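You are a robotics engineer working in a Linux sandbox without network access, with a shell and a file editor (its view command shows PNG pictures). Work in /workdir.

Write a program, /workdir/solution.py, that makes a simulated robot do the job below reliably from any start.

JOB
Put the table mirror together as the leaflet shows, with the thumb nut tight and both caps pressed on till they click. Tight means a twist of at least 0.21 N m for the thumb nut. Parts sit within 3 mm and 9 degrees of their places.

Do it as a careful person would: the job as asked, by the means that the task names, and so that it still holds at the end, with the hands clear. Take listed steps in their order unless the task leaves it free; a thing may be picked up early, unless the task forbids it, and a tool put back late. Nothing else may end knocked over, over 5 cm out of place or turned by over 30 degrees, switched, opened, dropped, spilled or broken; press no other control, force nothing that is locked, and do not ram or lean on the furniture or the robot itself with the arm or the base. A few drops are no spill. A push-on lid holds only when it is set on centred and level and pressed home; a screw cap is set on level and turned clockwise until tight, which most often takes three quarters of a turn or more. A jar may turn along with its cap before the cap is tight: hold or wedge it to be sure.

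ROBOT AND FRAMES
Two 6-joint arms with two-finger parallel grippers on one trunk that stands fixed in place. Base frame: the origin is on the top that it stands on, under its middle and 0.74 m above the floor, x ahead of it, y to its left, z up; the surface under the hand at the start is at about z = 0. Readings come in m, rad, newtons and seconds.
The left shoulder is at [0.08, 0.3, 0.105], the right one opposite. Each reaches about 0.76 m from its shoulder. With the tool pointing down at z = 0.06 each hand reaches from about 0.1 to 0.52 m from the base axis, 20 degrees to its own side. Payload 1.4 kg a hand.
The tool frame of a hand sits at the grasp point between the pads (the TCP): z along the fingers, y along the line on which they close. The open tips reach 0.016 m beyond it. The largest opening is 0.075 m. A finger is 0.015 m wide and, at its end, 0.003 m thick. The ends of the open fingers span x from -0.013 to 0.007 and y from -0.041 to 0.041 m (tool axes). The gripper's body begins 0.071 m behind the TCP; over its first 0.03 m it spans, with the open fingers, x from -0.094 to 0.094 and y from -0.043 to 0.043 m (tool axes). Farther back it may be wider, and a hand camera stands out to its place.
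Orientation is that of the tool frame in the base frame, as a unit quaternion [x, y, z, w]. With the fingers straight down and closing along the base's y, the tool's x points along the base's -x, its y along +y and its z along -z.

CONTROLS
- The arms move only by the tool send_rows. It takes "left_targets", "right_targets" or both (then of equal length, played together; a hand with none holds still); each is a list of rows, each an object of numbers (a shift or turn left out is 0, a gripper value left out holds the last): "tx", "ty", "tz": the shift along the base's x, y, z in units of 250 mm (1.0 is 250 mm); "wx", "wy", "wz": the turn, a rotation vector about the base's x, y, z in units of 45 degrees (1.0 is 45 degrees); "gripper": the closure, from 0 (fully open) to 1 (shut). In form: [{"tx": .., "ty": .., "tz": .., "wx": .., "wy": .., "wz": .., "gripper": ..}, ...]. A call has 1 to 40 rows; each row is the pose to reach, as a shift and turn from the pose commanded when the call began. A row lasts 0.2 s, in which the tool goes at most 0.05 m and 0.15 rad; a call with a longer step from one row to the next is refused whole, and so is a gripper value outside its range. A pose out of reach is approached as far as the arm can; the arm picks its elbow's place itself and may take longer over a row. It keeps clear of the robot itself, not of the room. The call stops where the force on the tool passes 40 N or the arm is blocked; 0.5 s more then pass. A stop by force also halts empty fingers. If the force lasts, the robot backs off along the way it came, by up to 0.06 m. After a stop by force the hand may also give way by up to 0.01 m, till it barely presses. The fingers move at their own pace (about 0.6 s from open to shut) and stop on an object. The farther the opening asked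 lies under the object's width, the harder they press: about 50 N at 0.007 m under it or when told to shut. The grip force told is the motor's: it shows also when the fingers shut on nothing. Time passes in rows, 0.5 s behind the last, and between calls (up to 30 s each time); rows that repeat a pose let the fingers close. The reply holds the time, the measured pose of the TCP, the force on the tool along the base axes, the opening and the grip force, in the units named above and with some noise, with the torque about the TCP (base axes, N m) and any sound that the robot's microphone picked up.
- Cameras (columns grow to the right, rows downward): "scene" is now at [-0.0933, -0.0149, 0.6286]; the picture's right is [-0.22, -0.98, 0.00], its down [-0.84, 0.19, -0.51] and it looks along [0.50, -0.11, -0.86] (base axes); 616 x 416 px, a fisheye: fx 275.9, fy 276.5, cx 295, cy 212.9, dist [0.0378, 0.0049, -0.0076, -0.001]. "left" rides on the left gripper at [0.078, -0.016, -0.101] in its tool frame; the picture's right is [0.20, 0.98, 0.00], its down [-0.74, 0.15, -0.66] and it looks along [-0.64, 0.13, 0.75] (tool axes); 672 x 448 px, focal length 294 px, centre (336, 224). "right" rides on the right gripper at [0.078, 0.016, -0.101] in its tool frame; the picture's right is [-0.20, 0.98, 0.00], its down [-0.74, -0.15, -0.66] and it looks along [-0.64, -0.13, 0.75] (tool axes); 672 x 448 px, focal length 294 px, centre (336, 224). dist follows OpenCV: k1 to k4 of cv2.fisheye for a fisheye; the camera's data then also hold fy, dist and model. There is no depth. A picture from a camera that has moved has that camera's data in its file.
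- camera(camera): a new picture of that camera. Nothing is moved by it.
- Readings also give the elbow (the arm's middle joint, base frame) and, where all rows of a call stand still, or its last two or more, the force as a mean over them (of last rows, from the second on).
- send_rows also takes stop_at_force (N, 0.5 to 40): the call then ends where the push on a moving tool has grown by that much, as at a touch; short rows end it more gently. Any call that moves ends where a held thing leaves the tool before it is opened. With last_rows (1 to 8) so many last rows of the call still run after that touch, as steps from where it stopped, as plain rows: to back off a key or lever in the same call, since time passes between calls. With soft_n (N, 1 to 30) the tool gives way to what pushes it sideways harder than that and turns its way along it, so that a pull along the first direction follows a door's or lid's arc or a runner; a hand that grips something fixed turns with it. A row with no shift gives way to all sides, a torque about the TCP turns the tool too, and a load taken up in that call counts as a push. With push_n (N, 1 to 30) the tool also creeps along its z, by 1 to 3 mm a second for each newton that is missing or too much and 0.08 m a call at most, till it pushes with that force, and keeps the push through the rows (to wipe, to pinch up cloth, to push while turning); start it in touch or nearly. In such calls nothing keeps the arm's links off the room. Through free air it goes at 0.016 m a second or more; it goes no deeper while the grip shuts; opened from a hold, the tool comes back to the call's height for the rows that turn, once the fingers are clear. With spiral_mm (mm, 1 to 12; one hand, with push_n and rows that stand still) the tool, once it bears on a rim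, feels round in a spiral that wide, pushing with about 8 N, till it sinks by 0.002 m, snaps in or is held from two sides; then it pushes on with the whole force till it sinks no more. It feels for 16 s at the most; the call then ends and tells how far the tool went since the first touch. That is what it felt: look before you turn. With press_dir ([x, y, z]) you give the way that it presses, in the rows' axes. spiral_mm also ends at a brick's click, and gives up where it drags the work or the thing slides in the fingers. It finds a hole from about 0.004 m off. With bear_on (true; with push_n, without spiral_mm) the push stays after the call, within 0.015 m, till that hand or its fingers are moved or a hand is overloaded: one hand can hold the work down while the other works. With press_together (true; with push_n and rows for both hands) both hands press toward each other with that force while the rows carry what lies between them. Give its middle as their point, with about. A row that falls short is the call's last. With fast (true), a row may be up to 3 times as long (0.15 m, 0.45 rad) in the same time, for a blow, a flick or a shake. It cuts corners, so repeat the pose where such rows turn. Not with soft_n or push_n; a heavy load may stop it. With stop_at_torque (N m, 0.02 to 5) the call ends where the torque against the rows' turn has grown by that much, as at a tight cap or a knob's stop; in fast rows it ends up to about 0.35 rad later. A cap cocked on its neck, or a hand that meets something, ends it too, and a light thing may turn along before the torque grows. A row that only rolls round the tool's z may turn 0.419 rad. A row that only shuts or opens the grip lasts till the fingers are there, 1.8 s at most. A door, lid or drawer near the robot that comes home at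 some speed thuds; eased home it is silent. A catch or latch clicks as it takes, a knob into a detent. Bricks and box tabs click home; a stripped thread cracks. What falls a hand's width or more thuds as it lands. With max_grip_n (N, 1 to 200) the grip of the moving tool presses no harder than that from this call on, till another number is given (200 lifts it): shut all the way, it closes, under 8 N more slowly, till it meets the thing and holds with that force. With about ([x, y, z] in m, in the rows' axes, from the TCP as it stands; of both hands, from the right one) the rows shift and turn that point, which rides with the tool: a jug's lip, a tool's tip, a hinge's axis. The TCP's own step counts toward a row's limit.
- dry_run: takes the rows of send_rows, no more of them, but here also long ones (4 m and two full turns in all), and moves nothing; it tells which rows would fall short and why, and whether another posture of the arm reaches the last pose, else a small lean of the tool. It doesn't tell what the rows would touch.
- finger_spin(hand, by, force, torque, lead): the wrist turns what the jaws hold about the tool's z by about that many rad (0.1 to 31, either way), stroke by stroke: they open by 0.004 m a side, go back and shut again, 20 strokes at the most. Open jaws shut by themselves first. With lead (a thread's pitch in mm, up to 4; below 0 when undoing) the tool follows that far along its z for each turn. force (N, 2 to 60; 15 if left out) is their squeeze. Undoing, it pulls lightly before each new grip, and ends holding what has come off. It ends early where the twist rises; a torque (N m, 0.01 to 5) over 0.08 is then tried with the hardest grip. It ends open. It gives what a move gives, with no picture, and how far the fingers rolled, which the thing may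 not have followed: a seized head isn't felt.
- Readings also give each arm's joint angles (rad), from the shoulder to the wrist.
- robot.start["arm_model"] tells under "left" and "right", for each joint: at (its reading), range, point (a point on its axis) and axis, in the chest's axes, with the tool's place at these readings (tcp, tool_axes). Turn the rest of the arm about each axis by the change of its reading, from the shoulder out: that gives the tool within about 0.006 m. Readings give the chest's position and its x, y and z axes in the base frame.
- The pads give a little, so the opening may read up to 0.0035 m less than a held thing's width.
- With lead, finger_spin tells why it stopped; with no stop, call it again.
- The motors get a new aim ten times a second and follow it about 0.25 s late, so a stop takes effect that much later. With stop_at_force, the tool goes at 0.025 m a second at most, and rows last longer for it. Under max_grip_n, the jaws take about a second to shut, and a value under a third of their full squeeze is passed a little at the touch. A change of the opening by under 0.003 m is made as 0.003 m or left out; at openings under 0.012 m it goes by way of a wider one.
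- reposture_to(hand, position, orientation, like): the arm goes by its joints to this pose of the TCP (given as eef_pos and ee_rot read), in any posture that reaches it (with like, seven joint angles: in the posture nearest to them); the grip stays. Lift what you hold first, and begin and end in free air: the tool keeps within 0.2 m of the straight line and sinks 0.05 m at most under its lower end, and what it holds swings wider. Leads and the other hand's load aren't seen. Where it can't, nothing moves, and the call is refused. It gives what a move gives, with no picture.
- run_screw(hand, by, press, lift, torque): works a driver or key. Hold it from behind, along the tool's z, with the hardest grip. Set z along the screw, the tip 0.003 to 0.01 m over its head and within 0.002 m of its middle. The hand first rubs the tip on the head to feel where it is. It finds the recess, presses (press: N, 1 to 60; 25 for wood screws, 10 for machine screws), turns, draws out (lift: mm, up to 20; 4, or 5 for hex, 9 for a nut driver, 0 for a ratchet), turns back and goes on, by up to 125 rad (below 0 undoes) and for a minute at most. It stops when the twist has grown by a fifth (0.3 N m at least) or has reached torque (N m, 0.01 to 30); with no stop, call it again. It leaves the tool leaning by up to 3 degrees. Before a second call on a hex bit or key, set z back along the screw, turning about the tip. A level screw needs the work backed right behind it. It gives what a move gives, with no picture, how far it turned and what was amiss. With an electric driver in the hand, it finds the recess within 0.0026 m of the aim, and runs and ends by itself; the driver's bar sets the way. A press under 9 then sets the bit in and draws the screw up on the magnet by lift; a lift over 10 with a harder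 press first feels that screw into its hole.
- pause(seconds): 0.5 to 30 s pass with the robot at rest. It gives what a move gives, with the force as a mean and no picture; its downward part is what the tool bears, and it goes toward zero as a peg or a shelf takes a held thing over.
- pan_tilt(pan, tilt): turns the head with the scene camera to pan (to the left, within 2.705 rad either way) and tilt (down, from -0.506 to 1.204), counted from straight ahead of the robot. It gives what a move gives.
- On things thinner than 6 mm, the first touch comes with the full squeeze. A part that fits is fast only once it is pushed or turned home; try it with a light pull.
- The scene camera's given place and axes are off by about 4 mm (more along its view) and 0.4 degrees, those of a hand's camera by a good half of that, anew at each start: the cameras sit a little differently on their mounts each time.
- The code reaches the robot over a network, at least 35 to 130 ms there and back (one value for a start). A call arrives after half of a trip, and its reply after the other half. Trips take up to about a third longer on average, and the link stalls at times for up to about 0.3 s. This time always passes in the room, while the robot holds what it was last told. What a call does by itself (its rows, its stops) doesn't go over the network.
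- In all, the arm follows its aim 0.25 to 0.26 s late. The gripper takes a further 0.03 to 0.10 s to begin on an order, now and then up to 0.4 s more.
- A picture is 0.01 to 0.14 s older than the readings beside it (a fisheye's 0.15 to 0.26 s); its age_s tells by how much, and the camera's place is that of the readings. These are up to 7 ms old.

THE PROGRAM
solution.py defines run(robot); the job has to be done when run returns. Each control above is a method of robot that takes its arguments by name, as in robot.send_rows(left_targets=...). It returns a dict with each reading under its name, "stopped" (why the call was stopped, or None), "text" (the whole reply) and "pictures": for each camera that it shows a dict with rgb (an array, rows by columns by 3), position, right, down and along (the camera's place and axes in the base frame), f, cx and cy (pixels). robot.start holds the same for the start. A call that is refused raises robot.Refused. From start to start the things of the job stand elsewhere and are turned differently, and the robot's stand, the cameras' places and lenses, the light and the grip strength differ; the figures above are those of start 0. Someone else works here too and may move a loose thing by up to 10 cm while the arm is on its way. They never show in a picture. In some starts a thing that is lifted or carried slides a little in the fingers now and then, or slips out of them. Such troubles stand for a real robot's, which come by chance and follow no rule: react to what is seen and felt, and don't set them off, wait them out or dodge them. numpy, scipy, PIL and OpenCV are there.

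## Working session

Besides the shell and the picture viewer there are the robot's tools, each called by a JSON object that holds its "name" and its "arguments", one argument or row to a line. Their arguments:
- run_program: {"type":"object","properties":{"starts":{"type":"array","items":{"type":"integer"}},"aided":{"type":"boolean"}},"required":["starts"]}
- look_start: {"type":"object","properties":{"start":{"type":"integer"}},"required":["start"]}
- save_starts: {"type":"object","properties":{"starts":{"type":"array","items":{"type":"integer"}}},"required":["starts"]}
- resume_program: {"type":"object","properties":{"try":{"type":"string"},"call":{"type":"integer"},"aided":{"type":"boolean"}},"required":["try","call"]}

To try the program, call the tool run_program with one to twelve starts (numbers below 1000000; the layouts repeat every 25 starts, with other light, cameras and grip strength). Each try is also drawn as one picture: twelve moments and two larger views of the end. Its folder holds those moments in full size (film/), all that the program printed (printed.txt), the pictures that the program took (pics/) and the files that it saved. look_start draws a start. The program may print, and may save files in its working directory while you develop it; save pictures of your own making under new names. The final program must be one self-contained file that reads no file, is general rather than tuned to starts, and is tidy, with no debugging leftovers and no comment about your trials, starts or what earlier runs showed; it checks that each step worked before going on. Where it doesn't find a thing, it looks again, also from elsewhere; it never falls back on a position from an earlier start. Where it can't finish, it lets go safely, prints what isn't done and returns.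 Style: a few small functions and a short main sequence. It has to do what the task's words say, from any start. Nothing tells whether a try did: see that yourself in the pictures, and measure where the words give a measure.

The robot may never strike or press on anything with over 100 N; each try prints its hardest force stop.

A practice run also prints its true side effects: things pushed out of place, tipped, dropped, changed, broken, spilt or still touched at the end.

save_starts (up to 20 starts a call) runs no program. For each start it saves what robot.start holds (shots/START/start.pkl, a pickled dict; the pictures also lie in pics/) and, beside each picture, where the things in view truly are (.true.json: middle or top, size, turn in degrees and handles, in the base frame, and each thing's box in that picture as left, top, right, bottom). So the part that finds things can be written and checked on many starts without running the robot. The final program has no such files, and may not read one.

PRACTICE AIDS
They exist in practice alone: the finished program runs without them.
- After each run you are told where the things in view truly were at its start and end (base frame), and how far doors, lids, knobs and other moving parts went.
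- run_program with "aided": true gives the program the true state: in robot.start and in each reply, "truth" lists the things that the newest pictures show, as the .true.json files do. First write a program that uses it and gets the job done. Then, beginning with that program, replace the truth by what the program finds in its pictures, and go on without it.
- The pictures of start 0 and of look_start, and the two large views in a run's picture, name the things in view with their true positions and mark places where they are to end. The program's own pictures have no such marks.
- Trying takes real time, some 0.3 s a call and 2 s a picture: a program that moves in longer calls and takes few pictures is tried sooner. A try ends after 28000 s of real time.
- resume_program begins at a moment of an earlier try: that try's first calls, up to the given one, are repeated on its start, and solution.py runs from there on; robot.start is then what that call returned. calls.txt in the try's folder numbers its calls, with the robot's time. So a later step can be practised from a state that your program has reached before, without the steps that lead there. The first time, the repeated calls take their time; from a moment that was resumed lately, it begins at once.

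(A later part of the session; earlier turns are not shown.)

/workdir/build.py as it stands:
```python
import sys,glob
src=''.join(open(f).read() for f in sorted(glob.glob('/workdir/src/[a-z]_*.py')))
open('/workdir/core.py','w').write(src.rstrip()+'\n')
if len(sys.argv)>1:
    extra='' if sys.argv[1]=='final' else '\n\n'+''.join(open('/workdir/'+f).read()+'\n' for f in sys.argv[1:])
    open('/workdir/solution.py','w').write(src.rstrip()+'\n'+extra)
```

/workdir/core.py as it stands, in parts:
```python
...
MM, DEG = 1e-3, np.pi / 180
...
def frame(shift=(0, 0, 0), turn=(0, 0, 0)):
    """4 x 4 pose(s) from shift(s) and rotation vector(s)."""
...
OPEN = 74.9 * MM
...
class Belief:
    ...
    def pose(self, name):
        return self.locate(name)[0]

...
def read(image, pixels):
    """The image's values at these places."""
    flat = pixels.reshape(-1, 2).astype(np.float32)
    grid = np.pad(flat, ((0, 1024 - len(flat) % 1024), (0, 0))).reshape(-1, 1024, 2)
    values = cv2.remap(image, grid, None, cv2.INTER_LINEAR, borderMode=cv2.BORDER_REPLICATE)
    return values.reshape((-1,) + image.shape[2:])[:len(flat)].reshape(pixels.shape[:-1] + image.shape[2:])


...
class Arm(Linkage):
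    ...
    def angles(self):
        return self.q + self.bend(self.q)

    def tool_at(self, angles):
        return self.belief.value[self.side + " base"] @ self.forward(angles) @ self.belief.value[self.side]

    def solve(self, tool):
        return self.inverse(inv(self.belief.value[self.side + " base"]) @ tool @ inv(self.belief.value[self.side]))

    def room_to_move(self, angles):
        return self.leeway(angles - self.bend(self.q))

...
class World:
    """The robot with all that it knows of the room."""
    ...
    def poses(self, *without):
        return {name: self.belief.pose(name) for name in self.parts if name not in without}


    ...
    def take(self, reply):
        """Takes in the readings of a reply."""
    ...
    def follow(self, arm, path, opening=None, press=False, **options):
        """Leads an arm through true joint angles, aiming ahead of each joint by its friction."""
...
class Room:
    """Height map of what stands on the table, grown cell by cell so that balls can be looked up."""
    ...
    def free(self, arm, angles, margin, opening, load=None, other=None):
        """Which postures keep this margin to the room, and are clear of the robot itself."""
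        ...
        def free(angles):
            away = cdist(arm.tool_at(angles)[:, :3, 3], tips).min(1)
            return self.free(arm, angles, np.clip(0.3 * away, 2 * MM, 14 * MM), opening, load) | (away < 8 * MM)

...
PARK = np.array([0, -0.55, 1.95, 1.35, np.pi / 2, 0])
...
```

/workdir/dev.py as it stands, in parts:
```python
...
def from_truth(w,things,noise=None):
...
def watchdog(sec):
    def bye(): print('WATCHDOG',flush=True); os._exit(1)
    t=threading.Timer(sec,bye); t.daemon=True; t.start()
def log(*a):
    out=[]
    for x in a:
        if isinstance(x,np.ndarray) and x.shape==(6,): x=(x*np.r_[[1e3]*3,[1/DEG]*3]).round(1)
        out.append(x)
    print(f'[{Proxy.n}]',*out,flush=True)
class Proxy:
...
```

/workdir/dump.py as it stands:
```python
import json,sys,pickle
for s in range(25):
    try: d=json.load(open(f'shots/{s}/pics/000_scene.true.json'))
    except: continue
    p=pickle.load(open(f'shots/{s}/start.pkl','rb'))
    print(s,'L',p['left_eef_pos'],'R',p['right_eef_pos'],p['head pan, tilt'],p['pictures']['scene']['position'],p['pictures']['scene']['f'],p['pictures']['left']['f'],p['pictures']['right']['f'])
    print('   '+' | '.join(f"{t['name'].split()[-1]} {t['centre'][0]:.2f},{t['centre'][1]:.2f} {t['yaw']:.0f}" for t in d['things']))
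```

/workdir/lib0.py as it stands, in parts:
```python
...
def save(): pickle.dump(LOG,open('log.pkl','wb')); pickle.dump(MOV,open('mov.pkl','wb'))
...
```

```bash
cd /workdir; python dump.py | cut -c1-330
```

```text
0 L [0.3066, 0.2951, 0.1261] R [0.3987, -0.2946, 0.1221] [-0.222, 1.03] [-0.0933 -0.0149  0.6286] 275.9 293.7 293.7
   foot 0.18,-0.20 -16 | column 0.36,-0.13 -31 | crossbar 0.14,0.05 -50 | post 0.24,0.04 -45 | post 0.29,-0.01 -45 | mirror 0.59,-0.31 -45 | nut 0.47,-0.35 -103 | cap 0.49,-0.45 -33 | cap 0.39,-0.30 -77 | leaflet 0.56,0.05 -47
1 L [0.3063, 0.2947, 0.1202] R [0.3976, -0.2949, 0.1214] [0.096, 1.045] [-0.0929  0.0064  0.6276] 275.9 293.7 293.7
   foot 0.29,-0.17 -162 | column 0.11,0.03 3 | crossbar 0.34,0.06 -43 | post 0.17,0.10 -45 | post 0.22,0.06 -45 | mirror 0.52,-0.24 -45 | nut 0.24,-0.05 114 | cap 0.13,-0.18 119 | cap 0.47,-0.10 -129 | leaflet 0.56,0.03 -46
2 L [0.3027, 0.2947, 0.1436] R [0.3972, -0.2942, 0.1224] [-0.447, 0.892] [-0.0908 -0.0332  0.6387] 275.9 293.7 293.7
   foot 0.43,-0.30 -106 | column 0.24,-0.04 159 | crossbar 0.22,0.22 149 | post 0.24,0.10 -45 | post 0.29,0.06 -45 | mirror 0.59,-0.24 -45 | nut 0.34,-0.18 -111 | cap 0.37,-0.07 -74 | cap 0.54,-0.10 49 | leaflet 0.58,0.09 -42
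3 L [0.3058, 0.2955, 0.1396] R [0.3959, -0.2948, 0.1275] [-0.14, 1.176] [-0.1024 -0.0081  0.6194] 275.9 293.7 293.7
   foot 0.34,-0.09 178 | column 0.25,-0.16 121 | crossbar 0.08,-0.09 -117 | post 0.17,0.10 -45 | post 0.22,0.06 -45 | mirror 0.52,-0.24 -45 | nut 0.52,-0.14 -158 | cap 0.27,-0.22 152 | cap 0.31,-0.26 76 | leaflet 0.57,0.02 -51
4 L [0.3057, 0.2946, 0.1186] R [0.3058, -0.2949, 0.1249] [0.321, 0.911] [-0.0882  0.0239  0.6373] 275.9 293.7 293.7
   foot 0.23,-0.11 78 | column 0.34,-0.10 134 | crossbar 0.21,0.22 -30 | post 0.40,0.25 -90 | post 0.40,0.19 -90 | mirror 0.40,-0.24 -90 | nut 0.34,-0.35 -13 | cap 0.23,0.00 -173 | cap 0.41,0.11 -20 | leaflet 0.61,-0.10 -84
5 L [0.3992, 0.2947, 0.1258] R [0.3064, -0.2954, 0.1248] [-0.031, 1.145] [-0.0996 -0.0019  0.6213] 275.9 293.7 293.7
   foot 0.32,0.07 157 | column 0.46,0.03 91 | crossbar 0.21,0.38 160 | post 0.39,0.25 -90 | post 0.40,0.19 -90 | mirror 0.40,-0.24 -90 | nut 0.35,-0.07 11 | cap 0.32,-0.13 -134 | cap 0.19,0.12 -33 | leaflet 0.64,0.03 -92
6 L [0.3976, 0.2941, 0.1142] R [0.398, -0.2948, 0.1223] [0.099, 0.976] [-0.0885  0.0072  0.6325] 275.9 293.7 293.7
   foot 0.36,-0.22 103 | column 0.12,0.07 -166 | crossbar 0.36,-0.01 47 | post 0.24,0.10 -45 | post 0.29,0.06 -45 | mirror 0.59,-0.24 -45 | nut 0.16,-0.12 -104 | cap 0.50,-0.14 -48 | leaflet 0.63,0.04 -49
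7 L [0.3973, 0.2945, 0.1149] R [0.3879, -0.2197, 0.1224] [-0.389, 1.127] [-0.1029 -0.0235  0.6222] 275.9 293.7 293.7
   foot 0.40,-0.09 121 | column 0.26,-0.18 -90 | crossbar 0.26,0.27 -93 | post 0.40,0.15 -90 | post 0.40,0.09 -90 | mirror 0.40,-0.34 -90 | nut 0.27,-0.36 -44 | cap 0.25,-0.01 -54 | leaflet 0.61,-0.10 -88
8 L [0.3972, 0.2944, 0.1143] R [0.3876, -0.2193, 0.122] [0.209, 0.778] [-0.0793  0.0172  0.6478] 275.9 293.7 293.7
   foot 0.34,-0.06 -169 | column 0.23,-0.29 -72 | crossbar 0.16,0.10 -100 | post 0.40,0.15 -90 | post 0.40,0.09 -90 | mirror 0.40,-0.34 -90 | nut 0.30,-0.32 47 | cap 0.46,-0.03 -143 | cap 0.32,-0.23 -97 | leaflet 0.62,-0.09 -88
9 L [0.3059, 0.2948, 0.1154] R [0.3059, -0.2952, 0.1263] [-0.014, 1.199] [-0.1036 -0.0008  0.6181] 275.9 293.7 293.7
   foot 0.25,-0.12 123 | column 0.10,0.02 -8 | crossbar 0.30,0.39 28 | post 0.40,0.25 -90 | post 0.40,0.19 -90 | mirror 0.40,-0.24 -90 | nut 0.35,0.01 11 | cap 0.23,-0.31 48 | leaflet 0.61,0.02 -92
10 L [0.3976, 0.2948, 0.1132] R [0.3971, -0.295, 0.1213] [-0.454, 1.201] [-0.1094 -0.0247  0.618 ] 275.9 293.7 293.7
   foot 0.31,-0.09 -35 | column 0.19,0.21 80 | crossbar 0.24,0.30 179 | post 0.35,0.20 -90 | post 0.35,0.14 -90 | mirror 0.35,-0.29 -90 | nut 0.49,-0.29 65 | cap 0.22,-0.33 114 | cap 0.18,0.04 -120 | leaflet 0.54,-0.03 -88
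11 L [0.3997, 0.2938, 0.1242] R [0.3068, -0.295, 0.1247] [-0.246, 1.119] [-0.0996 -0.0153  0.6228] 275.9 293.7 293.7
   foot 0.28,0.09 -1 | column 0.43,0.35 -113 | crossbar 0.14,0.24 -94 | post 0.39,0.25 -90 | post 0.40,0.19 -90 | mirror 0.40,-0.24 -90 | nut 0.37,-0.04 14 | cap 0.44,0.07 123 | cap 0.33,-0.21 -22 | leaflet 0.59,0.02 -93
12 L [0.3062, 0.2951, 0.1178] R [0.3978, -0.2948, 0.1218] [-0.665, 1.171] [-0.114  -0.0361  0.6197] 275.9 293.7 293.7
   foot 0.43,-0.32 78 | column 0.12,-0.02 166 | crossbar 0.39,0.06 -62 | post 0.24,0.10 -45 | post 0.29,0.06 -45 | mirror 0.59,-0.24 -45 | nut 0.63,-0.19 -99 | cap 0.46,-0.16 144 | cap 0.31,-0.08 10 | leaflet 0.58,0.10 -45
13 L [0.3059, 0.2946, 0.1258] R [0.3979, -0.2949, 0.1215] [-0.422, 1.187] [-0.107  -0.0238  0.6168] 275.9 293.7 293.7
   foot 0.41,-0.07 -73 | column 0.23,-0.01 54 | crossbar 0.22,-0.18 -12 | post 0.24,0.10 -45 | post 0.29,0.06 -45 | mirror 0.59,-0.24 -45 | nut 0.39,-0.48 69 | cap 0.55,-0.28 -78 | cap 0.51,-0.47 -72 | leaflet 0.56,0.12 -47
14 L [0.3053, 0.2945, 0.1168] R [0.3978, -0.2945, 0.1218] [0.103, 1.201] [-0.1039  0.0057  0.618 ] 275.9 293.7 293.7
   foot 0.38,-0.14 89 | column 0.20,-0.09 -103 | crossbar 0.22,0.03 -36 | post 0.28,0.07 -45 | post 0.33,0.02 -45 | mirror 0.63,-0.28 -45 | nut 0.49,-0.25 161 | cap 0.42,-0.29 -132 | cap 0.72,-0.27 65 | leaflet 0.57,0.10 -47
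15 L [0.3052, 0.2953, 0.1264] R [0.3973, -0.2945, 0.1226] [-0.651, 0.686] [-0.0912 -0.0524  0.6556] 275.9 293.7 293.7
   foot 0.35,-0.19 -124 | column 0.52,-0.12 -30 | crossbar 0.41,0.00 -27 | post 0.24,0.04 -45 | post 0.29,-0.01 -45 | mirror 0.59,-0.31 -45 | nut 0.42,-0.40 79 | cap 0.55,-0.39 -180 | cap 0.31,-0.33 23 | leaflet 0.62,0.01 -45
16 L [0.2988, 0.243, 0.1262] R [0.3986, -0.2948, 0.122] [-0.206, 0.997] [-0.091  -0.0144  0.631 ] 275.9 293.7 293.7
   foot 0.33,-0.22 -54 | column 0.35,-0.10 82 | crossbar 0.16,-0.24 124 | post 0.21,-0.00 -45 | post 0.25,-0.05 -45 | mirror 0.56,-0.35 -45 | cap 0.46,-0.13 -131 | cap 0.40,-0.38 169 | leaflet 0.56,-0.04 -43
17 L [0.3063, 0.295, 0.1194] R [0.398, -0.2947, 0.1221] [0.265, 0.911] [-0.087   0.0198  0.6372] 275.9 293.7 293.7
   foot 0.38,-0.11 -110 | column 0.32,0.13 144 | crossbar 0.07,0.07 -33 | post 0.24,0.10 -45 | post 0.29,0.06 -45 | mirror 0.59,-0.24 -45 | nut 0.56,-0.11 -178 | cap 0.37,-0.29 -93 | cap 0.39,-0.38 -117 | leaflet 0.59,0.09 -43
18 L [0.3875, 0.2193, 0.1303] R [0.3979, -0.2938, 0.1246] [0.442, 0.934] [-0.0928  0.0318  0.6355] 275.9 293.7 293.7
   foot 0.37,0.05 -29 | column 0.21,-0.07 61 | crossbar 0.09,-0.18 177 | post 0.15,0.10 0 | post 0.21,0.10 0 | mirror 0.64,0.10 0 | nut 0.35,-0.13 166 | cap 0.55,-0.03 65 | cap 0.52,0.14 130 | leaflet 0.52,0.32 3
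19 L [0.3063, 0.2941, 0.1347] R [0.3979, -0.2946, 0.125] [0.119, 1.201] [-0.104   0.0066  0.618 ] 275.9 293.7 293.7
   foot 0.35,-0.12 55 | column 0.36,-0.28 -145 | crossbar 0.15,0.08 -35 | post 0.24,0.10 -45 | post 0.29,0.06 -45 | mirror 0.59,-0.24 -45 | nut 0.55,-0.11 52 | cap 0.53,-0.06 132 | cap 0.41,-0.33 85 | leaflet 0.57,0.10 -44
20 L [0.398, 0.294, 0.1138] R [0.3882, -0.2193, 0.1224] [-0.33, 0.956] [-0.0909 -0.0236  0.6338] 275.9 293.7 293.7
   foot 0.17,0.06 -36 | column 0.29,0.16 72 | crossbar 0.52,0.23 -51 | post 0.40,0.15 -90 | post 0.40,0.09 -90 | mirror 0.40,-0.34 -90 | nut 0.43,-0.02 141 | cap 0.33,-0.20 68 | cap 0.14,-0.08 -163 | leaflet 0.60,-0.12 -89
21 L [0.3974, 0.2943, 0.1149] R [0.3887, -0.2197, 0.1224] [-0.18, 0.684] [-0.0749 -0.0155  0.6558] 275.9 293.7 293.7
   foot 0.31,-0.10 140 | column 0.44,-0.03 -140 | crossbar 0.24,0.20 69 | post 0.40,0.15 -90 | post 0.40,0.09 -90 | mirror 0.40,-0.34 -90 | nut 0.45,-0.21 -148 | cap 0.18,-0.06 29 | leaflet 0.62,-0.09 -90
22 L [0.2969, 0.243, 0.1459] R [0.3976, -0.2953, 0.1221] [-0.483, 1.201] [-0.1101 -0.0262  0.6181] 275.9 293.7 293.7
   foot 0.18,-0.15 -178 | column 0.36,-0.15 -38 | crossbar 0.08,0.12 152 | post 0.17,0.04 -45 | post 0.22,-0.01 -45 | mirror 0.52,-0.31 -45 | nut 0.44,-0.32 -172 | cap 0.41,-0.17 -75 | cap 0.39,-0.37 -13 | leaflet 0.54,0.00 -45
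23 L [0.3974, 0.2947, 0.1144] R [0.224, -0.5033, 0.1191] [-0.099, 1.051] [-0.0933 -0.0066  0.6272] 275.9 293.7 293.7
   foot 0.32,-0.06 -5 | column 0.46,-0.20 93 | crossbar 0.39,0.28 -149 | post 0.40,0.15 -90 | post 0.40,0.09 -90 | mirror 0.40,-0.34 -90 | nut 0.23,-0.23 40 | cap 0.35,-0.18 -163 | cap 0.23,-0.44 123
24 L [0.3054, 0.2951, 0.1259] R [0.3979, -0.2955, 0.1222] [-0.504, 1.168] [-0.1086 -0.0284  0.6199] 275.9 293.7 293.7
   foot 0.41,-0.04 -133 | column 0.32,0.14 137 | crossbar 0.22,-0.23 79 | post 0.24,0.10 -45 | post 0.29,0.06 -45 | mirror 0.59,-0.24 -45 | nut 0.46,-0.26 89 | cap 0.30,-0.14 53 | cap 0.38,-0.25 150 | leaflet 0.60,0.09 -44
```

```bash
cd /workdir; sed -i 's/^PARK = .*/PARK = np.array([0, -0.6, 1.75, 1.45, np.pi \/ 2, 0])/' src/h_plan.py
cat > exp6.py <<'E'
def run(robot):
    watchdog(300); robot=Proxy(robot); w=World(robot); b=w.belief; out=[]
    def shot(cam):
        r=robot.camera(camera=cam); out.append(dict(cam=cam,pic=r['pictures'][cam],truth=r.get('truth'),last={k:v for k,v in robot.last.items() if k not in('pictures','truth')}))
    w.take(robot.pan_tilt(pan=0,tilt=1.05)); shot('scene')
    for side,arm in w.arms.items():
        up=arm.solve(frame(Z*0.03)@b.pose(side)); log('up',arm.room_to_move(up))
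        w.follow(arm,np.r_[[up],np.linspace(up,PARK,8)])
    for c in('scene','left','right'): shot(c)
    for a,r in((0.6,-1.4),(-0.3,1.4)):
        for k,(side,arm) in zip((-1,1),w.arms.items()):
            w.follow(arm,np.linspace(arm.angles(),PARK+k*np.array([a,0,0,0,0,r]),8))
        for c in('scene','left','right'): shot(c)
    import gzip; pickle.dump(dict(start=robot.start,shots=out),gzip.open('survey.pkl','wb',1))
E
python build.py dev.py exp6.py
cat > t_park.py <<'E'
import sys,json
from core import *
exec(open('dev.py').read())
for s in range(25):
    st=pickle.load(open(f'shots/{s}/start.pkl','rb'))
    class R: start=st
    th=json.load(open(f'shots/{s}/pics/000_scene.true.json'))['things']
    if 'leaflet' not in [t['name'] for t in th]: th.append(dict(name='leaflet',centre=[0.61,-0.1,0],yaw=-90))
    w=World(R); from_truth(w,th); room=Room(w,w.poses()); o=[]
    for k,(side,a) in zip((-1,1),w.arms.items()):
        up=a.solve(frame(Z*0.03)@w.belief.pose(side)); P=np.linspace(up,PARK,10)
        o.append((side,round(a.room_to_move(up),2),''.join('.X'[int(not f)] for f in room.free(a,P,5*MM,OPEN,other=PARK)),''.join('.X'[int(not f)] for f in room.free(a,PARK+k*np.array([[0.6,0,0,0,0,-1.4],[-0.3,0,0,0,0,1.4]]),5*MM,OPEN,other=PARK))))
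    print(s,o,st['left_ee_rot'])
print(a.tool_at(P)[:,:3,3])
E
python t_park.py
```

```text
0 [('left', np.float64(0.09), '..........', 'X.'), ('right', np.float64(-0.02), 'XXXXX.....', '..')] [-0.003, 1.0, -0.005, -0.003]
1 [('left', np.float64(0.11), 'XX........', 'X.'), ('right', np.float64(-0.02), 'XXXXX.....', '..')] [-0.002, 1.0, -0.005, -0.004]
2 [('left', np.float64(0.0), 'XXXX......', 'X.'), ('right', np.float64(-0.02), 'XXXXX.....', '..')] [-0.002, 1.0, -0.005, -0.013]
3 [('left', np.float64(0.03), 'XX........', 'X.'), ('right', np.float64(-0.04), 'XXXXXX....', '..')] [-0.002, 1.0, -0.004, -0.007]
4 [('left', np.float64(0.12), '..........', 'X.'), ('right', np.float64(0.08), '..........', '..')] [-0.002, 1.0, -0.005, -0.005]
5 [('left', np.float64(-0.02), 'XXXXX.....', '..'), ('right', np.float64(0.09), '..........', '..')] [-0.003, 1.0, -0.006, -0.004]
6 [('left', np.float64(0.05), 'X.........', 'X.'), ('right', np.float64(-0.02), 'XXXXX.....', '..')] [-0.003, 1.0, -0.005, 0.004]
7 [('left', np.float64(0.03), 'XX........', 'X.'), ('right', np.float64(-0.02), 'XXXXX.....', '..')] [-0.003, 1.0, -0.005, -0.006]
8 [('left', np.float64(0.03), 'X.........', 'X.'), ('right', np.float64(-0.02), 'XXXXX.....', '..')] [-0.004, 1.0, -0.006, -0.006]
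9 [('left', np.float64(0.13), '..........', '..'), ('right', np.float64(0.09), '..........', '..')] [-0.002, 1.0, -0.006, -0.004]
10 [('left', np.float64(0.03), 'X.........', 'X.'), ('right', np.float64(-0.02), 'XXXXX.....', '..')] [-0.003, 1.0, -0.006, -0.006]
11 [('left', np.float64(-0.01), 'XXXXX.....', '..'), ('right', np.float64(0.09), '..........', '..')] [-0.003, 1.0, -0.006, -0.003]
12 [('left', np.float64(0.12), '..........', 'X.'), ('right', np.float64(-0.02), 'XXXXX.....', '..')] [-0.003, 1.0, -0.005, -0.003]
13 [('left', np.float64(0.09), '..........', 'X.'), ('right', np.float64(-0.02), 'XXXXX.....', '..')] [-0.004, 1.0, -0.006, -0.005]
14 [('left', np.float64(0.13), '..........', 'X.'), ('right', np.float64(-0.02), 'XXXXX.....', '..')] [-0.003, 1.0, -0.007, -0.003]
15 [('left', np.float64(0.08), '..........', 'X.'), ('right', np.float64(-0.02), 'XXXXX.....', '..')] [-0.003, 1.0, -0.005, -0.005]
16 [('left', np.float64(0.09), 'XXXXXXXX..', 'XX'), ('right', np.float64(-0.02), 'XXXXX.....', '..')] [0.002, 1.0, -0.005, -0.006]
17 [('left', np.float64(0.11), '..........', 'X.'), ('right', np.float64(-0.02), 'XXXXX.....', '..')] [-0.003, 1.0, -0.005, -0.004]
18 [('left', np.float64(-0.03), 'XXXXXX....', 'XX'), ('right', np.float64(-0.02), 'XXXXX.....', '..')] [-0.003, 1.0, 0.005, -0.002]
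19 [('left', np.float64(0.05), '..........', 'X.'), ('right', np.float64(-0.02), 'XXXXX.....', '..')] [-0.001, 1.0, -0.007, -0.005]
20 [('left', np.float64(0.03), 'X.........', 'X.'), ('right', np.float64(-0.01), 'XXXXX.....', '..')] [-0.003, 1.0, -0.005, -0.005]
21 [('left', np.float64(0.03), 'XX........', 'X.'), ('right', np.float64(-0.01), 'XXXXX.....', '..')] [-0.003, 1.0, -0.004, -0.005]
22 [('left', np.float64(-0.0), 'XXXXX.....', 'XX'), ('right', np.float64(-0.02), 'XXXXX.....', '..')] [0.003, 1.0, -0.003, -0.01]
23 [('left', np.float64(0.03), 'X.........', 'X.'), ('right', np.float64(0.12), '..........', '..')] [-0.003, 1.0, -0.004, -0.005]
24 [('left', np.float64(0.09), '..........', 'X.'), ('right', np.float64(-0.02), 'XXXXX.....', '..')] [-0.002, 1.0, -0.004, -0.005]
[[ 0.4  -0.3   0.15]
 [ 0.38 -0.3   0.17]
 [ 0.36 -0.3   0.19]
 [ 0.34 -0.3   0.21]
 [ 0.32 -0.3   0.22]
 [ 0.3  -0.3   0.23]
 [ 0.28 -0.3   0.24]
 [ 0.26 -0.3   0.25]
 [ 0.24 -0.3   0.25]
 [ 0.22 -0.3   0.25]]
```

```bash
cd /workdir; cat > exp6.py <<'E'
def run(robot):
    watchdog(300); robot=Proxy(robot); w=World(robot); b=w.belief; out=[]
    def shot(cam):
        r=robot.camera(camera=cam); out.append(dict(cam=cam,pic=r['pictures'][cam],truth=r.get('truth'),last={k:v for k,v in robot.last.items() if k not in('pictures','truth')}))
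    w.take(robot.pan_tilt(pan=0,tilt=1.05))
    for side,arm in w.arms.items():
        up=arm.solve(frame(Z*0.025)@b.pose(side))
        w.follow(arm,np.r_[[up],np.linspace(up,PARK,8)])
    for c in('scene','left','right'): shot(c)
    for turns in (((-0.7,0),(-0.6,0)),((0,0),(0.7,0))):
        for (a,r),(side,arm) in zip(turns,w.arms.items()):
            w.follow(arm,np.linspace(arm.angles(),PARK+np.array([a,0.15,0.05,0,0,r]),8))
        for c in('scene','left','right'): shot(c)
    import gzip; pickle.dump(dict(start=robot.start,shots=out),gzip.open('survey.pkl','wb',1))
E
python build.py dev.py exp6.py
```

```text
(no output)
```

{"name": "run_program", "arguments": {
  "starts": [1,2,3,4,6,7,8,9,10,11,12,13],
  "aided": true
}}

```text
start 1: the program ran to its end; ended at 20 s after 16 calls; force stops 0; side effects: none; picture: runs/022_start1/film.png
truly, at the start (base frame, m): mirror foot middle [0.294, -0.17, 0.044], turned -162.0 degrees; cream column middle [0.106, 0.026, 0.025], turned 3.0 degrees; crossbar middle [0.342, 0.057, 0.016], turned -43.0 degrees; forked post middle [0.172, 0.105, 0.059], turned -45.0 degrees; forked post middle [0.218, 0.059, 0.059], turned -45.0 degrees; round mirror middle [0.52, -0.243, 0.08], turned -45.0 degrees; thumb nut middle [0.236, -0.054, 0.008], turned 114.0 degrees; post cap middle [0.126, -0.183, 0.009], turned 119.0 degrees; post cap middle [0.466, -0.1, 0.009], turned -129.0 degrees; leaflet middle [0.561, 0.031, 0.133], turned -46.0 degrees
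truly, at the end (base frame, m): mirror foot middle [0.294, -0.17, 0.044], turned -162.0 degrees; cream column middle [0.106, 0.026, 0.025], turned 3.0 degrees; crossbar middle [0.342, 0.057, 0.016], turned -43.0 degrees; forked post middle [0.172, 0.105, 0.059], turned -45.0 degrees; forked post middle [0.218, 0.059, 0.059], turned -45.0 degrees; round mirror middle [0.52, -0.243, 0.08], turned -45.0 degrees; thumb nut middle [0.236, -0.054, 0.008], turned 114.0 degrees; post cap middle [0.126, -0.183, 0.009], turned 119.0 degrees; post cap middle [0.466, -0.1, 0.009], turned -129.0 degrees; leaflet middle [0.561, 0.031, 0.133], turned -46.0 degrees

start 2: the program ran to its end; ended at 20 s after 16 calls; force stops 0; side effects: none; picture: runs/022_start2/film.png
truly, at the start (base frame, m): mirror foot middle [0.428, -0.299, 0.044], turned -106.0 degrees; cream column middle [0.24, -0.042, 0.025], turned 159.0 degrees; crossbar middle [0.221, 0.217, 0.016], turned 149.0 degrees; forked post middle [0.243, 0.105, 0.059], turned -45.0 degrees; forked post middle [0.289, 0.059, 0.059], turned -45.0 degrees; round mirror middle [0.591, -0.243, 0.08], turned -45.0 degrees; thumb nut middle [0.335, -0.178, 0.008], turned -111.0 degrees; post cap middle [0.371, -0.069, 0.009], turned -74.0 degrees; post cap middle [0.542, -0.1, 0.009], turned 49.0 degrees; leaflet middle [0.58, 0.092, 0.133], turned -42.0 degrees
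truly, at the end (base frame, m): mirror foot middle [0.428, -0.299, 0.044], turned -106.0 degrees; cream column middle [0.24, -0.042, 0.025], turned 159.0 degrees; crossbar middle [0.221, 0.217, 0.016], turned 149.0 degrees; forked post middle [0.243, 0.105, 0.059], turned -45.0 degrees; forked post middle [0.289, 0.059, 0.059], turned -45.0 degrees; round mirror middle [0.591, -0.243, 0.08], turned -45.0 degrees; thumb nut middle [0.335, -0.178, 0.008], turned -111.0 degrees; post cap middle [0.371, -0.069, 0.009], turned -74.0 degrees; post cap middle [0.542, -0.1, 0.009], turned 49.0 degrees; leaflet middle [0.58, 0.092, 0.133], turned -42.0 degrees

start 3: the program ran to its end; ended at 21 s after 16 calls; force stops 0; side effects: none; picture: runs/022_start3/film.png
truly, at the start (base frame, m): mirror foot middle [0.345, -0.085, 0.044], turned 178.0 degrees; cream column middle [0.247, -0.16, 0.025], turned 121.0 degrees; crossbar middle [0.082, -0.091, 0.016], turned -117.0 degrees; forked post middle [0.172, 0.105, 0.059], turned -45.0 degrees; forked post middle [0.218, 0.059, 0.059], turned -45.0 degrees; round mirror middle [0.52, -0.243, 0.08], turned -45.0 degrees; thumb nut middle [0.52, -0.142, 0.008], turned -158.0 degrees; post cap middle [0.266, -0.218, 0.009], turned 152.0 degrees; post cap middle [0.307, -0.262, 0.009], turned 76.0 degrees; leaflet middle [0.573, 0.022, 0.133], turned -51.0 degrees
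truly, at the end (base frame, m): mirror foot middle [0.345, -0.085, 0.044], turned 178.0 degrees; cream column middle [0.247, -0.16, 0.025], turned 121.0 degrees; crossbar middle [0.082, -0.091, 0.016], turned -117.0 degrees; forked post middle [0.172, 0.105, 0.059], turned -45.0 degrees; forked post middle [0.218, 0.059, 0.059], turned -45.0 degrees; round mirror middle [0.52, -0.243, 0.08], turned -45.0 degrees; thumb nut middle [0.52, -0.142, 0.008], turned -158.0 degrees; post cap middle [0.266, -0.218, 0.009], turned 152.0 degrees; post cap middle [0.307, -0.262, 0.009], turned 76.0 degrees

start 4: the program ran to its end; ended at 19 s after 16 calls; force stops 0; side effects: none; picture: runs/022_start4/film.png
truly, at the start (base frame, m): mirror foot middle [0.234, -0.112, 0.044], turned 78.0 degrees; cream column middle [0.345, -0.104, 0.025], turned 134.0 degrees; crossbar middle [0.207, 0.216, 0.016], turned -30.0 degrees; forked post middle [0.396, 0.253, 0.059], turned -90.0 degrees; forked post middle [0.396, 0.187, 0.059], turned -90.0 degrees; round mirror middle [0.396, -0.24, 0.08], turned -90.0 degrees; thumb nut middle [0.336, -0.35, 0.008], turned -13.0 degrees; post cap middle [0.23, 0.0, 0.009], turned -173.0 degrees; post cap middle [0.405, 0.114, 0.009], turned -20.0 degrees; leaflet middle [0.611, -0.103, 0.133], turned -84.0 degrees
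truly, at the end (base frame, m): mirror foot middle [0.234, -0.112, 0.044], turned 78.0 degrees; cream column middle [0.345, -0.104, 0.025], turned 134.0 degrees; crossbar middle [0.207, 0.216, 0.016], turned -30.0 degrees; forked post middle [0.396, 0.253, 0.059], turned -90.0 degrees; forked post middle [0.396, 0.187, 0.059], turned -90.0 degrees; round mirror middle [0.396, -0.24, 0.08], turned -90.0 degrees; thumb nut middle [0.336, -0.35, 0.008], turned -13.0 degrees; post cap middle [0.23, 0.0, 0.009], turned -173.0 degrees; post cap middle [0.405, 0.114, 0.009], turned -20.0 degrees; leaflet middle [0.611, -0.103, 0.133], turned -84.0 degrees

start 6: the program ran to its end; ended at 19 s after 16 calls; force stops 0; side effects: none; picture: runs/022_start6/film.png
truly, at the start (base frame, m): mirror foot middle [0.359, -0.219, 0.044], turned 103.0 degrees; cream column middle [0.124, 0.075, 0.025], turned -166.0 degrees; crossbar middle [0.365, -0.007, 0.016], turned 47.0 degrees; forked post middle [0.243, 0.105, 0.059], turned -45.0 degrees; forked post middle [0.289, 0.059, 0.059], turned -45.0 degrees; round mirror middle [0.591, -0.243, 0.08], turned -45.0 degrees; thumb nut middle [0.156, -0.117, 0.008], turned -104.0 degrees; post cap middle [0.503, -0.135, 0.009], turned -48.0 degrees; leaflet middle [0.632, 0.044, 0.133], turned -49.0 degrees
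truly, at the end (base frame, m): mirror foot middle [0.359, -0.219, 0.044], turned 103.0 degrees; cream column middle [0.124, 0.075, 0.025], turned -166.0 degrees; crossbar middle [0.365, -0.007, 0.016], turned 47.0 degrees; forked post middle [0.243, 0.105, 0.059], turned -45.0 degrees; forked post middle [0.289, 0.059, 0.059], turned -45.0 degrees; round mirror middle [0.591, -0.243, 0.08], turned -45.0 degrees; thumb nut middle [0.156, -0.117, 0.008], turned -104.0 degrees; post cap middle [0.503, -0.135, 0.009], turned -48.0 degrees; post cap middle [0.575, -0.47, 0.009], turned -60.0 degrees

start 7: the program ran to its end; ended at 20 s after 16 calls; force stops 0; side effects: none; picture: runs/022_start7/film.png
truly, at the start (base frame, m): mirror foot middle [0.398, -0.094, 0.044], turned 121.0 degrees; cream column middle [0.263, -0.176, 0.025], turned -90.0 degrees; crossbar middle [0.259, 0.267, 0.016], turned -93.0 degrees; forked post middle [0.396, 0.153, 0.059], turned -90.0 degrees; forked post middle [0.396, 0.087, 0.059], turned -90.0 degrees; round mirror middle [0.396, -0.34, 0.08], turned -90.0 degrees; thumb nut middle [0.269, -0.363, 0.008], turned -44.0 degrees; post cap middle [0.249, -0.007, 0.009], turned -54.0 degrees; leaflet middle [0.609, -0.101, 0.133], turned -88.0 degrees
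truly, at the end (base frame, m): mirror foot middle [0.398, -0.094, 0.044], turned 121.0 degrees; cream column middle [0.263, -0.176, 0.025], turned -90.0 degrees; crossbar middle [0.259, 0.267, 0.016], turned -93.0 degrees; forked post middle [0.396, 0.153, 0.059], turned -90.0 degrees; forked post middle [0.396, 0.087, 0.059], turned -90.0 degrees; round mirror middle [0.396, -0.34, 0.08], turned -90.0 degrees; thumb nut middle [0.269, -0.363, 0.008], turned -44.0 degrees; post cap middle [0.18, -0.372, 0.009], turned 43.0 degrees; post cap middle [0.249, -0.007, 0.009], turned -54.0 degrees; leaflet middle [0.609, -0.101, 0.133], turned -88.0 degrees

start 8: the program ran to its end; ended at 20 s after 16 calls; force stops 0; side effects: none; picture: runs/022_start8/film.png
truly, at the start (base frame, m): mirror foot middle [0.338, -0.06, 0.044], turned -169.0 degrees; cream column middle [0.23, -0.288, 0.025], turned -72.0 degrees; crossbar middle [0.164, 0.098, 0.016], turned -100.0 degrees; forked post middle [0.396, 0.153, 0.059], turned -90.0 degrees; forked post middle [0.396, 0.087, 0.059], turned -90.0 degrees; round mirror middle [0.396, -0.34, 0.08], turned -90.0 degrees; thumb nut middle [0.296, -0.324, 0.008], turned 47.0 degrees; post cap middle [0.462, -0.029, 0.009], turned -143.0 degrees; post cap middle [0.319, -0.225, 0.009], turned -97.0 degrees; leaflet middle [0.623, -0.089, 0.133], turned -88.0 degrees
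truly, at the end (base frame, m): mirror foot middle [0.338, -0.06, 0.044], turned -169.0 degrees; cream column middle [0.23, -0.288, 0.025], turned -72.0 degrees; crossbar middle [0.164, 0.098, 0.016], turned -100.0 degrees; forked post middle [0.396, 0.153, 0.059], turned -90.0 degrees; forked post middle [0.396, 0.087, 0.059], turned -90.0 degrees; round mirror middle [0.396, -0.34, 0.08], turned -90.0 degrees; thumb nut middle [0.296, -0.324, 0.008], turned 47.0 degrees; post cap middle [0.462, -0.029, 0.009], turned -143.0 degrees; post cap middle [0.319, -0.225, 0.009], turned -97.0 degrees

start 9: the program ran to its end; ended at 19 s after 16 calls; force stops 0; side effects: none; picture: runs/022_start9/film.png
truly, at the start (base frame, m): mirror foot middle [0.249, -0.12, 0.044], turned 123.0 degrees; cream column middle [0.105, 0.017, 0.025], turned -8.0 degrees; crossbar middle [0.296, 0.386, 0.016], turned 28.0 degrees; forked post middle [0.396, 0.253, 0.059], turned -90.0 degrees; forked post middle [0.396, 0.187, 0.059], turned -90.0 degrees; round mirror middle [0.396, -0.24, 0.08], turned -90.0 degrees; thumb nut middle [0.348, 0.005, 0.008], turned 11.0 degrees; post cap middle [0.232, -0.307, 0.009], turned 48.0 degrees; leaflet middle [0.61, 0.018, 0.133], turned -92.0 degrees
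truly, at the end (base frame, m): mirror foot middle [0.249, -0.12, 0.044], turned 123.0 degrees; cream column middle [0.105, 0.017, 0.025], turned -8.0 degrees; crossbar middle [0.296, 0.386, 0.016], turned 28.0 degrees; forked post middle [0.396, 0.253, 0.059], turned -90.0 degrees; forked post middle [0.396, 0.187, 0.059], turned -90.0 degrees; round mirror middle [0.396, -0.24, 0.08], turned -90.0 degrees; thumb nut middle [0.348, 0.005, 0.008], turned 11.0 degrees; post cap middle [0.232, -0.307, 0.009], turned 48.0 degrees

start 10: the program ran to its end; ended at 19 s after 16 calls; force stops 0; side effects: none; picture: runs/022_start10/film.png
truly, at the start (base frame, m): mirror foot middle [0.31, -0.086, 0.044], turned -35.0 degrees; cream column middle [0.192, 0.212, 0.025], turned 80.0 degrees; crossbar middle [0.236, 0.303, 0.016], turned 179.0 degrees; forked post middle [0.346, 0.203, 0.059], turned -90.0 degrees; forked post middle [0.346, 0.137, 0.059], turned -90.0 degrees; round mirror middle [0.346, -0.29, 0.08], turned -90.0 degrees; thumb nut middle [0.491, -0.293, 0.008], turned 65.0 degrees; post cap middle [0.223, -0.325, 0.009], turned 114.0 degrees; post cap middle [0.178, 0.037, 0.009], turned -120.0 degrees; leaflet middle [0.542, -0.026, 0.133], turned -88.0 degrees
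truly, at the end (base frame, m): mirror foot middle [0.31, -0.086, 0.044], turned -35.0 degrees; cream column middle [0.192, 0.212, 0.025], turned 80.0 degrees; crossbar middle [0.236, 0.303, 0.016], turned 179.0 degrees; forked post middle [0.346, 0.203, 0.059], turned -90.0 degrees; forked post middle [0.346, 0.137, 0.059], turned -90.0 degrees; round mirror middle [0.346, -0.29, 0.08], turned -90.0 degrees; post cap middle [0.223, -0.325, 0.009], turned 114.0 degrees; post cap middle [0.178, 0.037, 0.009], turned -120.0 degrees; leaflet middle [0.542, -0.026, 0.133], turned -88.0 degrees

start 11: the program ran to its end; ended at 19 s after 16 calls; force stops 0; side effects: none; picture: runs/022_start11/film.png
truly, at the start (base frame, m): mirror foot middle [0.285, 0.089, 0.044], turned -1.0 degrees; cream column middle [0.43, 0.354, 0.025], turned -113.0 degrees; crossbar middle [0.142, 0.237, 0.016], turned -94.0 degrees; forked post middle [0.391, 0.253, 0.059], turned -90.0 degrees; forked post middle [0.396, 0.187, 0.059], turned -90.0 degrees; round mirror middle [0.396, -0.24, 0.08], turned -90.0 degrees; thumb nut middle [0.37, -0.043, 0.008], turned 14.0 degrees; post cap middle [0.44, 0.068, 0.009], turned 123.0 degrees; post cap middle [0.333, -0.207, 0.009], turned -22.0 degrees; leaflet middle [0.59, 0.02, 0.133], turned -93.0 degrees
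truly, at the end (base frame, m): mirror foot middle [0.285, 0.089, 0.044], turned -1.0 degrees; cream column middle [0.43, 0.354, 0.025], turned -113.0 degrees; crossbar middle [0.142, 0.237, 0.016], turned -94.0 degrees; forked post middle [0.396, 0.253, 0.059], turned -90.0 degrees; forked post middle [0.396, 0.187, 0.059], turned -90.0 degrees; round mirror middle [0.396, -0.24, 0.08], turned -90.0 degrees; thumb nut middle [0.37, -0.043, 0.008], turned 14.0 degrees; post cap middle [0.44, 0.068, 0.009], turned 123.0 degrees; post cap middle [0.333, -0.207, 0.009], turned -22.0 degrees

start 12: the program ran to its end; ended at 20 s after 16 calls; force stops 0; side effects: none; picture: runs/022_start12/film.png
truly, at the start (base frame, m): mirror foot middle [0.433, -0.322, 0.044], turned 78.0 degrees; cream column middle [0.122, -0.021, 0.025], turned 166.0 degrees; crossbar middle [0.386, 0.059, 0.016], turned -62.0 degrees; forked post middle [0.243, 0.105, 0.059], turned -45.0 degrees; forked post middle [0.289, 0.059, 0.059], turned -45.0 degrees; round mirror middle [0.591, -0.243, 0.08], turned -45.0 degrees; thumb nut middle [0.63, -0.192, 0.008], turned -99.0 degrees; post cap middle [0.457, -0.163, 0.009], turned 144.0 degrees; post cap middle [0.313, -0.084, 0.009], turned 10.0 degrees; leaflet middle [0.577, 0.097, 0.133], turned -45.0 degrees
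truly, at the end (base frame, m): mirror foot middle [0.433, -0.322, 0.044], turned 78.0 degrees; cream column middle [0.122, -0.021, 0.025], turned 166.0 degrees; crossbar middle [0.386, 0.059, 0.016], turned -62.0 degrees; forked post middle [0.243, 0.105, 0.059], turned -45.0 degrees; forked post middle [0.289, 0.059, 0.059], turned -45.0 degrees; round mirror middle [0.591, -0.243, 0.08], turned -45.0 degrees; thumb nut middle [0.63, -0.192, 0.008], turned -99.0 degrees; post cap middle [0.457, -0.163, 0.009], turned 144.0 degrees; post cap middle [0.313, -0.084, 0.009], turned 10.0 degrees; leaflet middle [0.577, 0.097, 0.133], turned -45.0 degrees

start 13: the program ran to its end; ended at 19 s after 16 calls; force stops 0; side effects: none; picture: runs/022_start13/film.png
truly, at the start (base frame, m): mirror foot middle [0.412, -0.072, 0.044], turned -73.0 degrees; cream column middle [0.229, -0.012, 0.025], turned 54.0 degrees; crossbar middle [0.224, -0.181, 0.016], turned -12.0 degrees; forked post middle [0.243, 0.105, 0.059], turned -45.0 degrees; forked post middle [0.289, 0.059, 0.059], turned -45.0 degrees; round mirror middle [0.591, -0.243, 0.08], turned -45.0 degrees; thumb nut middle [0.385, -0.479, 0.008], turned 69.0 degrees; post cap middle [0.545, -0.282, 0.009], turned -78.0 degrees; post cap middle [0.507, -0.469, 0.009], turned -72.0 degrees; leaflet middle [0.564, 0.121, 0.133], turned -47.0 degrees
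truly, at the end (base frame, m): mirror foot middle [0.412, -0.072, 0.044], turned -73.0 degrees; cream column middle [0.229, -0.012, 0.025], turned 54.0 degrees; crossbar middle [0.224, -0.181, 0.016], turned -12.0 degrees; forked post middle [0.243, 0.105, 0.059], turned -45.0 degrees; forked post middle [0.289, 0.059, 0.059], turned -45.0 degrees; round mirror middle [0.591, -0.243, 0.08], turned -45.0 degrees; thumb nut middle [0.385, -0.479, 0.008], turned 69.0 degrees; post cap middle [0.545, -0.282, 0.009], turned -78.0 degrees; post cap middle [0.507, -0.469, 0.009], turned -72.0 degrees; leaflet middle [0.564, 0.121, 0.133], turned -47.0 degrees
```

```bash
cd /workdir; python - <<'E'
import gzip,pickle,numpy as np
from PIL import Image
im=Image.new('RGB',(672*3,448*3))
for r,s in enumerate((9,10,12)):
    d=pickle.load(gzip.open(f'runs/022_start{s}/survey.pkl'))
    for c,k in enumerate((0,2,8)): im.paste(Image.fromarray(d['shots'][k]['pic']['rgb']),(672*c,448*r))
im.save('/tmp/a.png')
E
```

```text
(no output)
```

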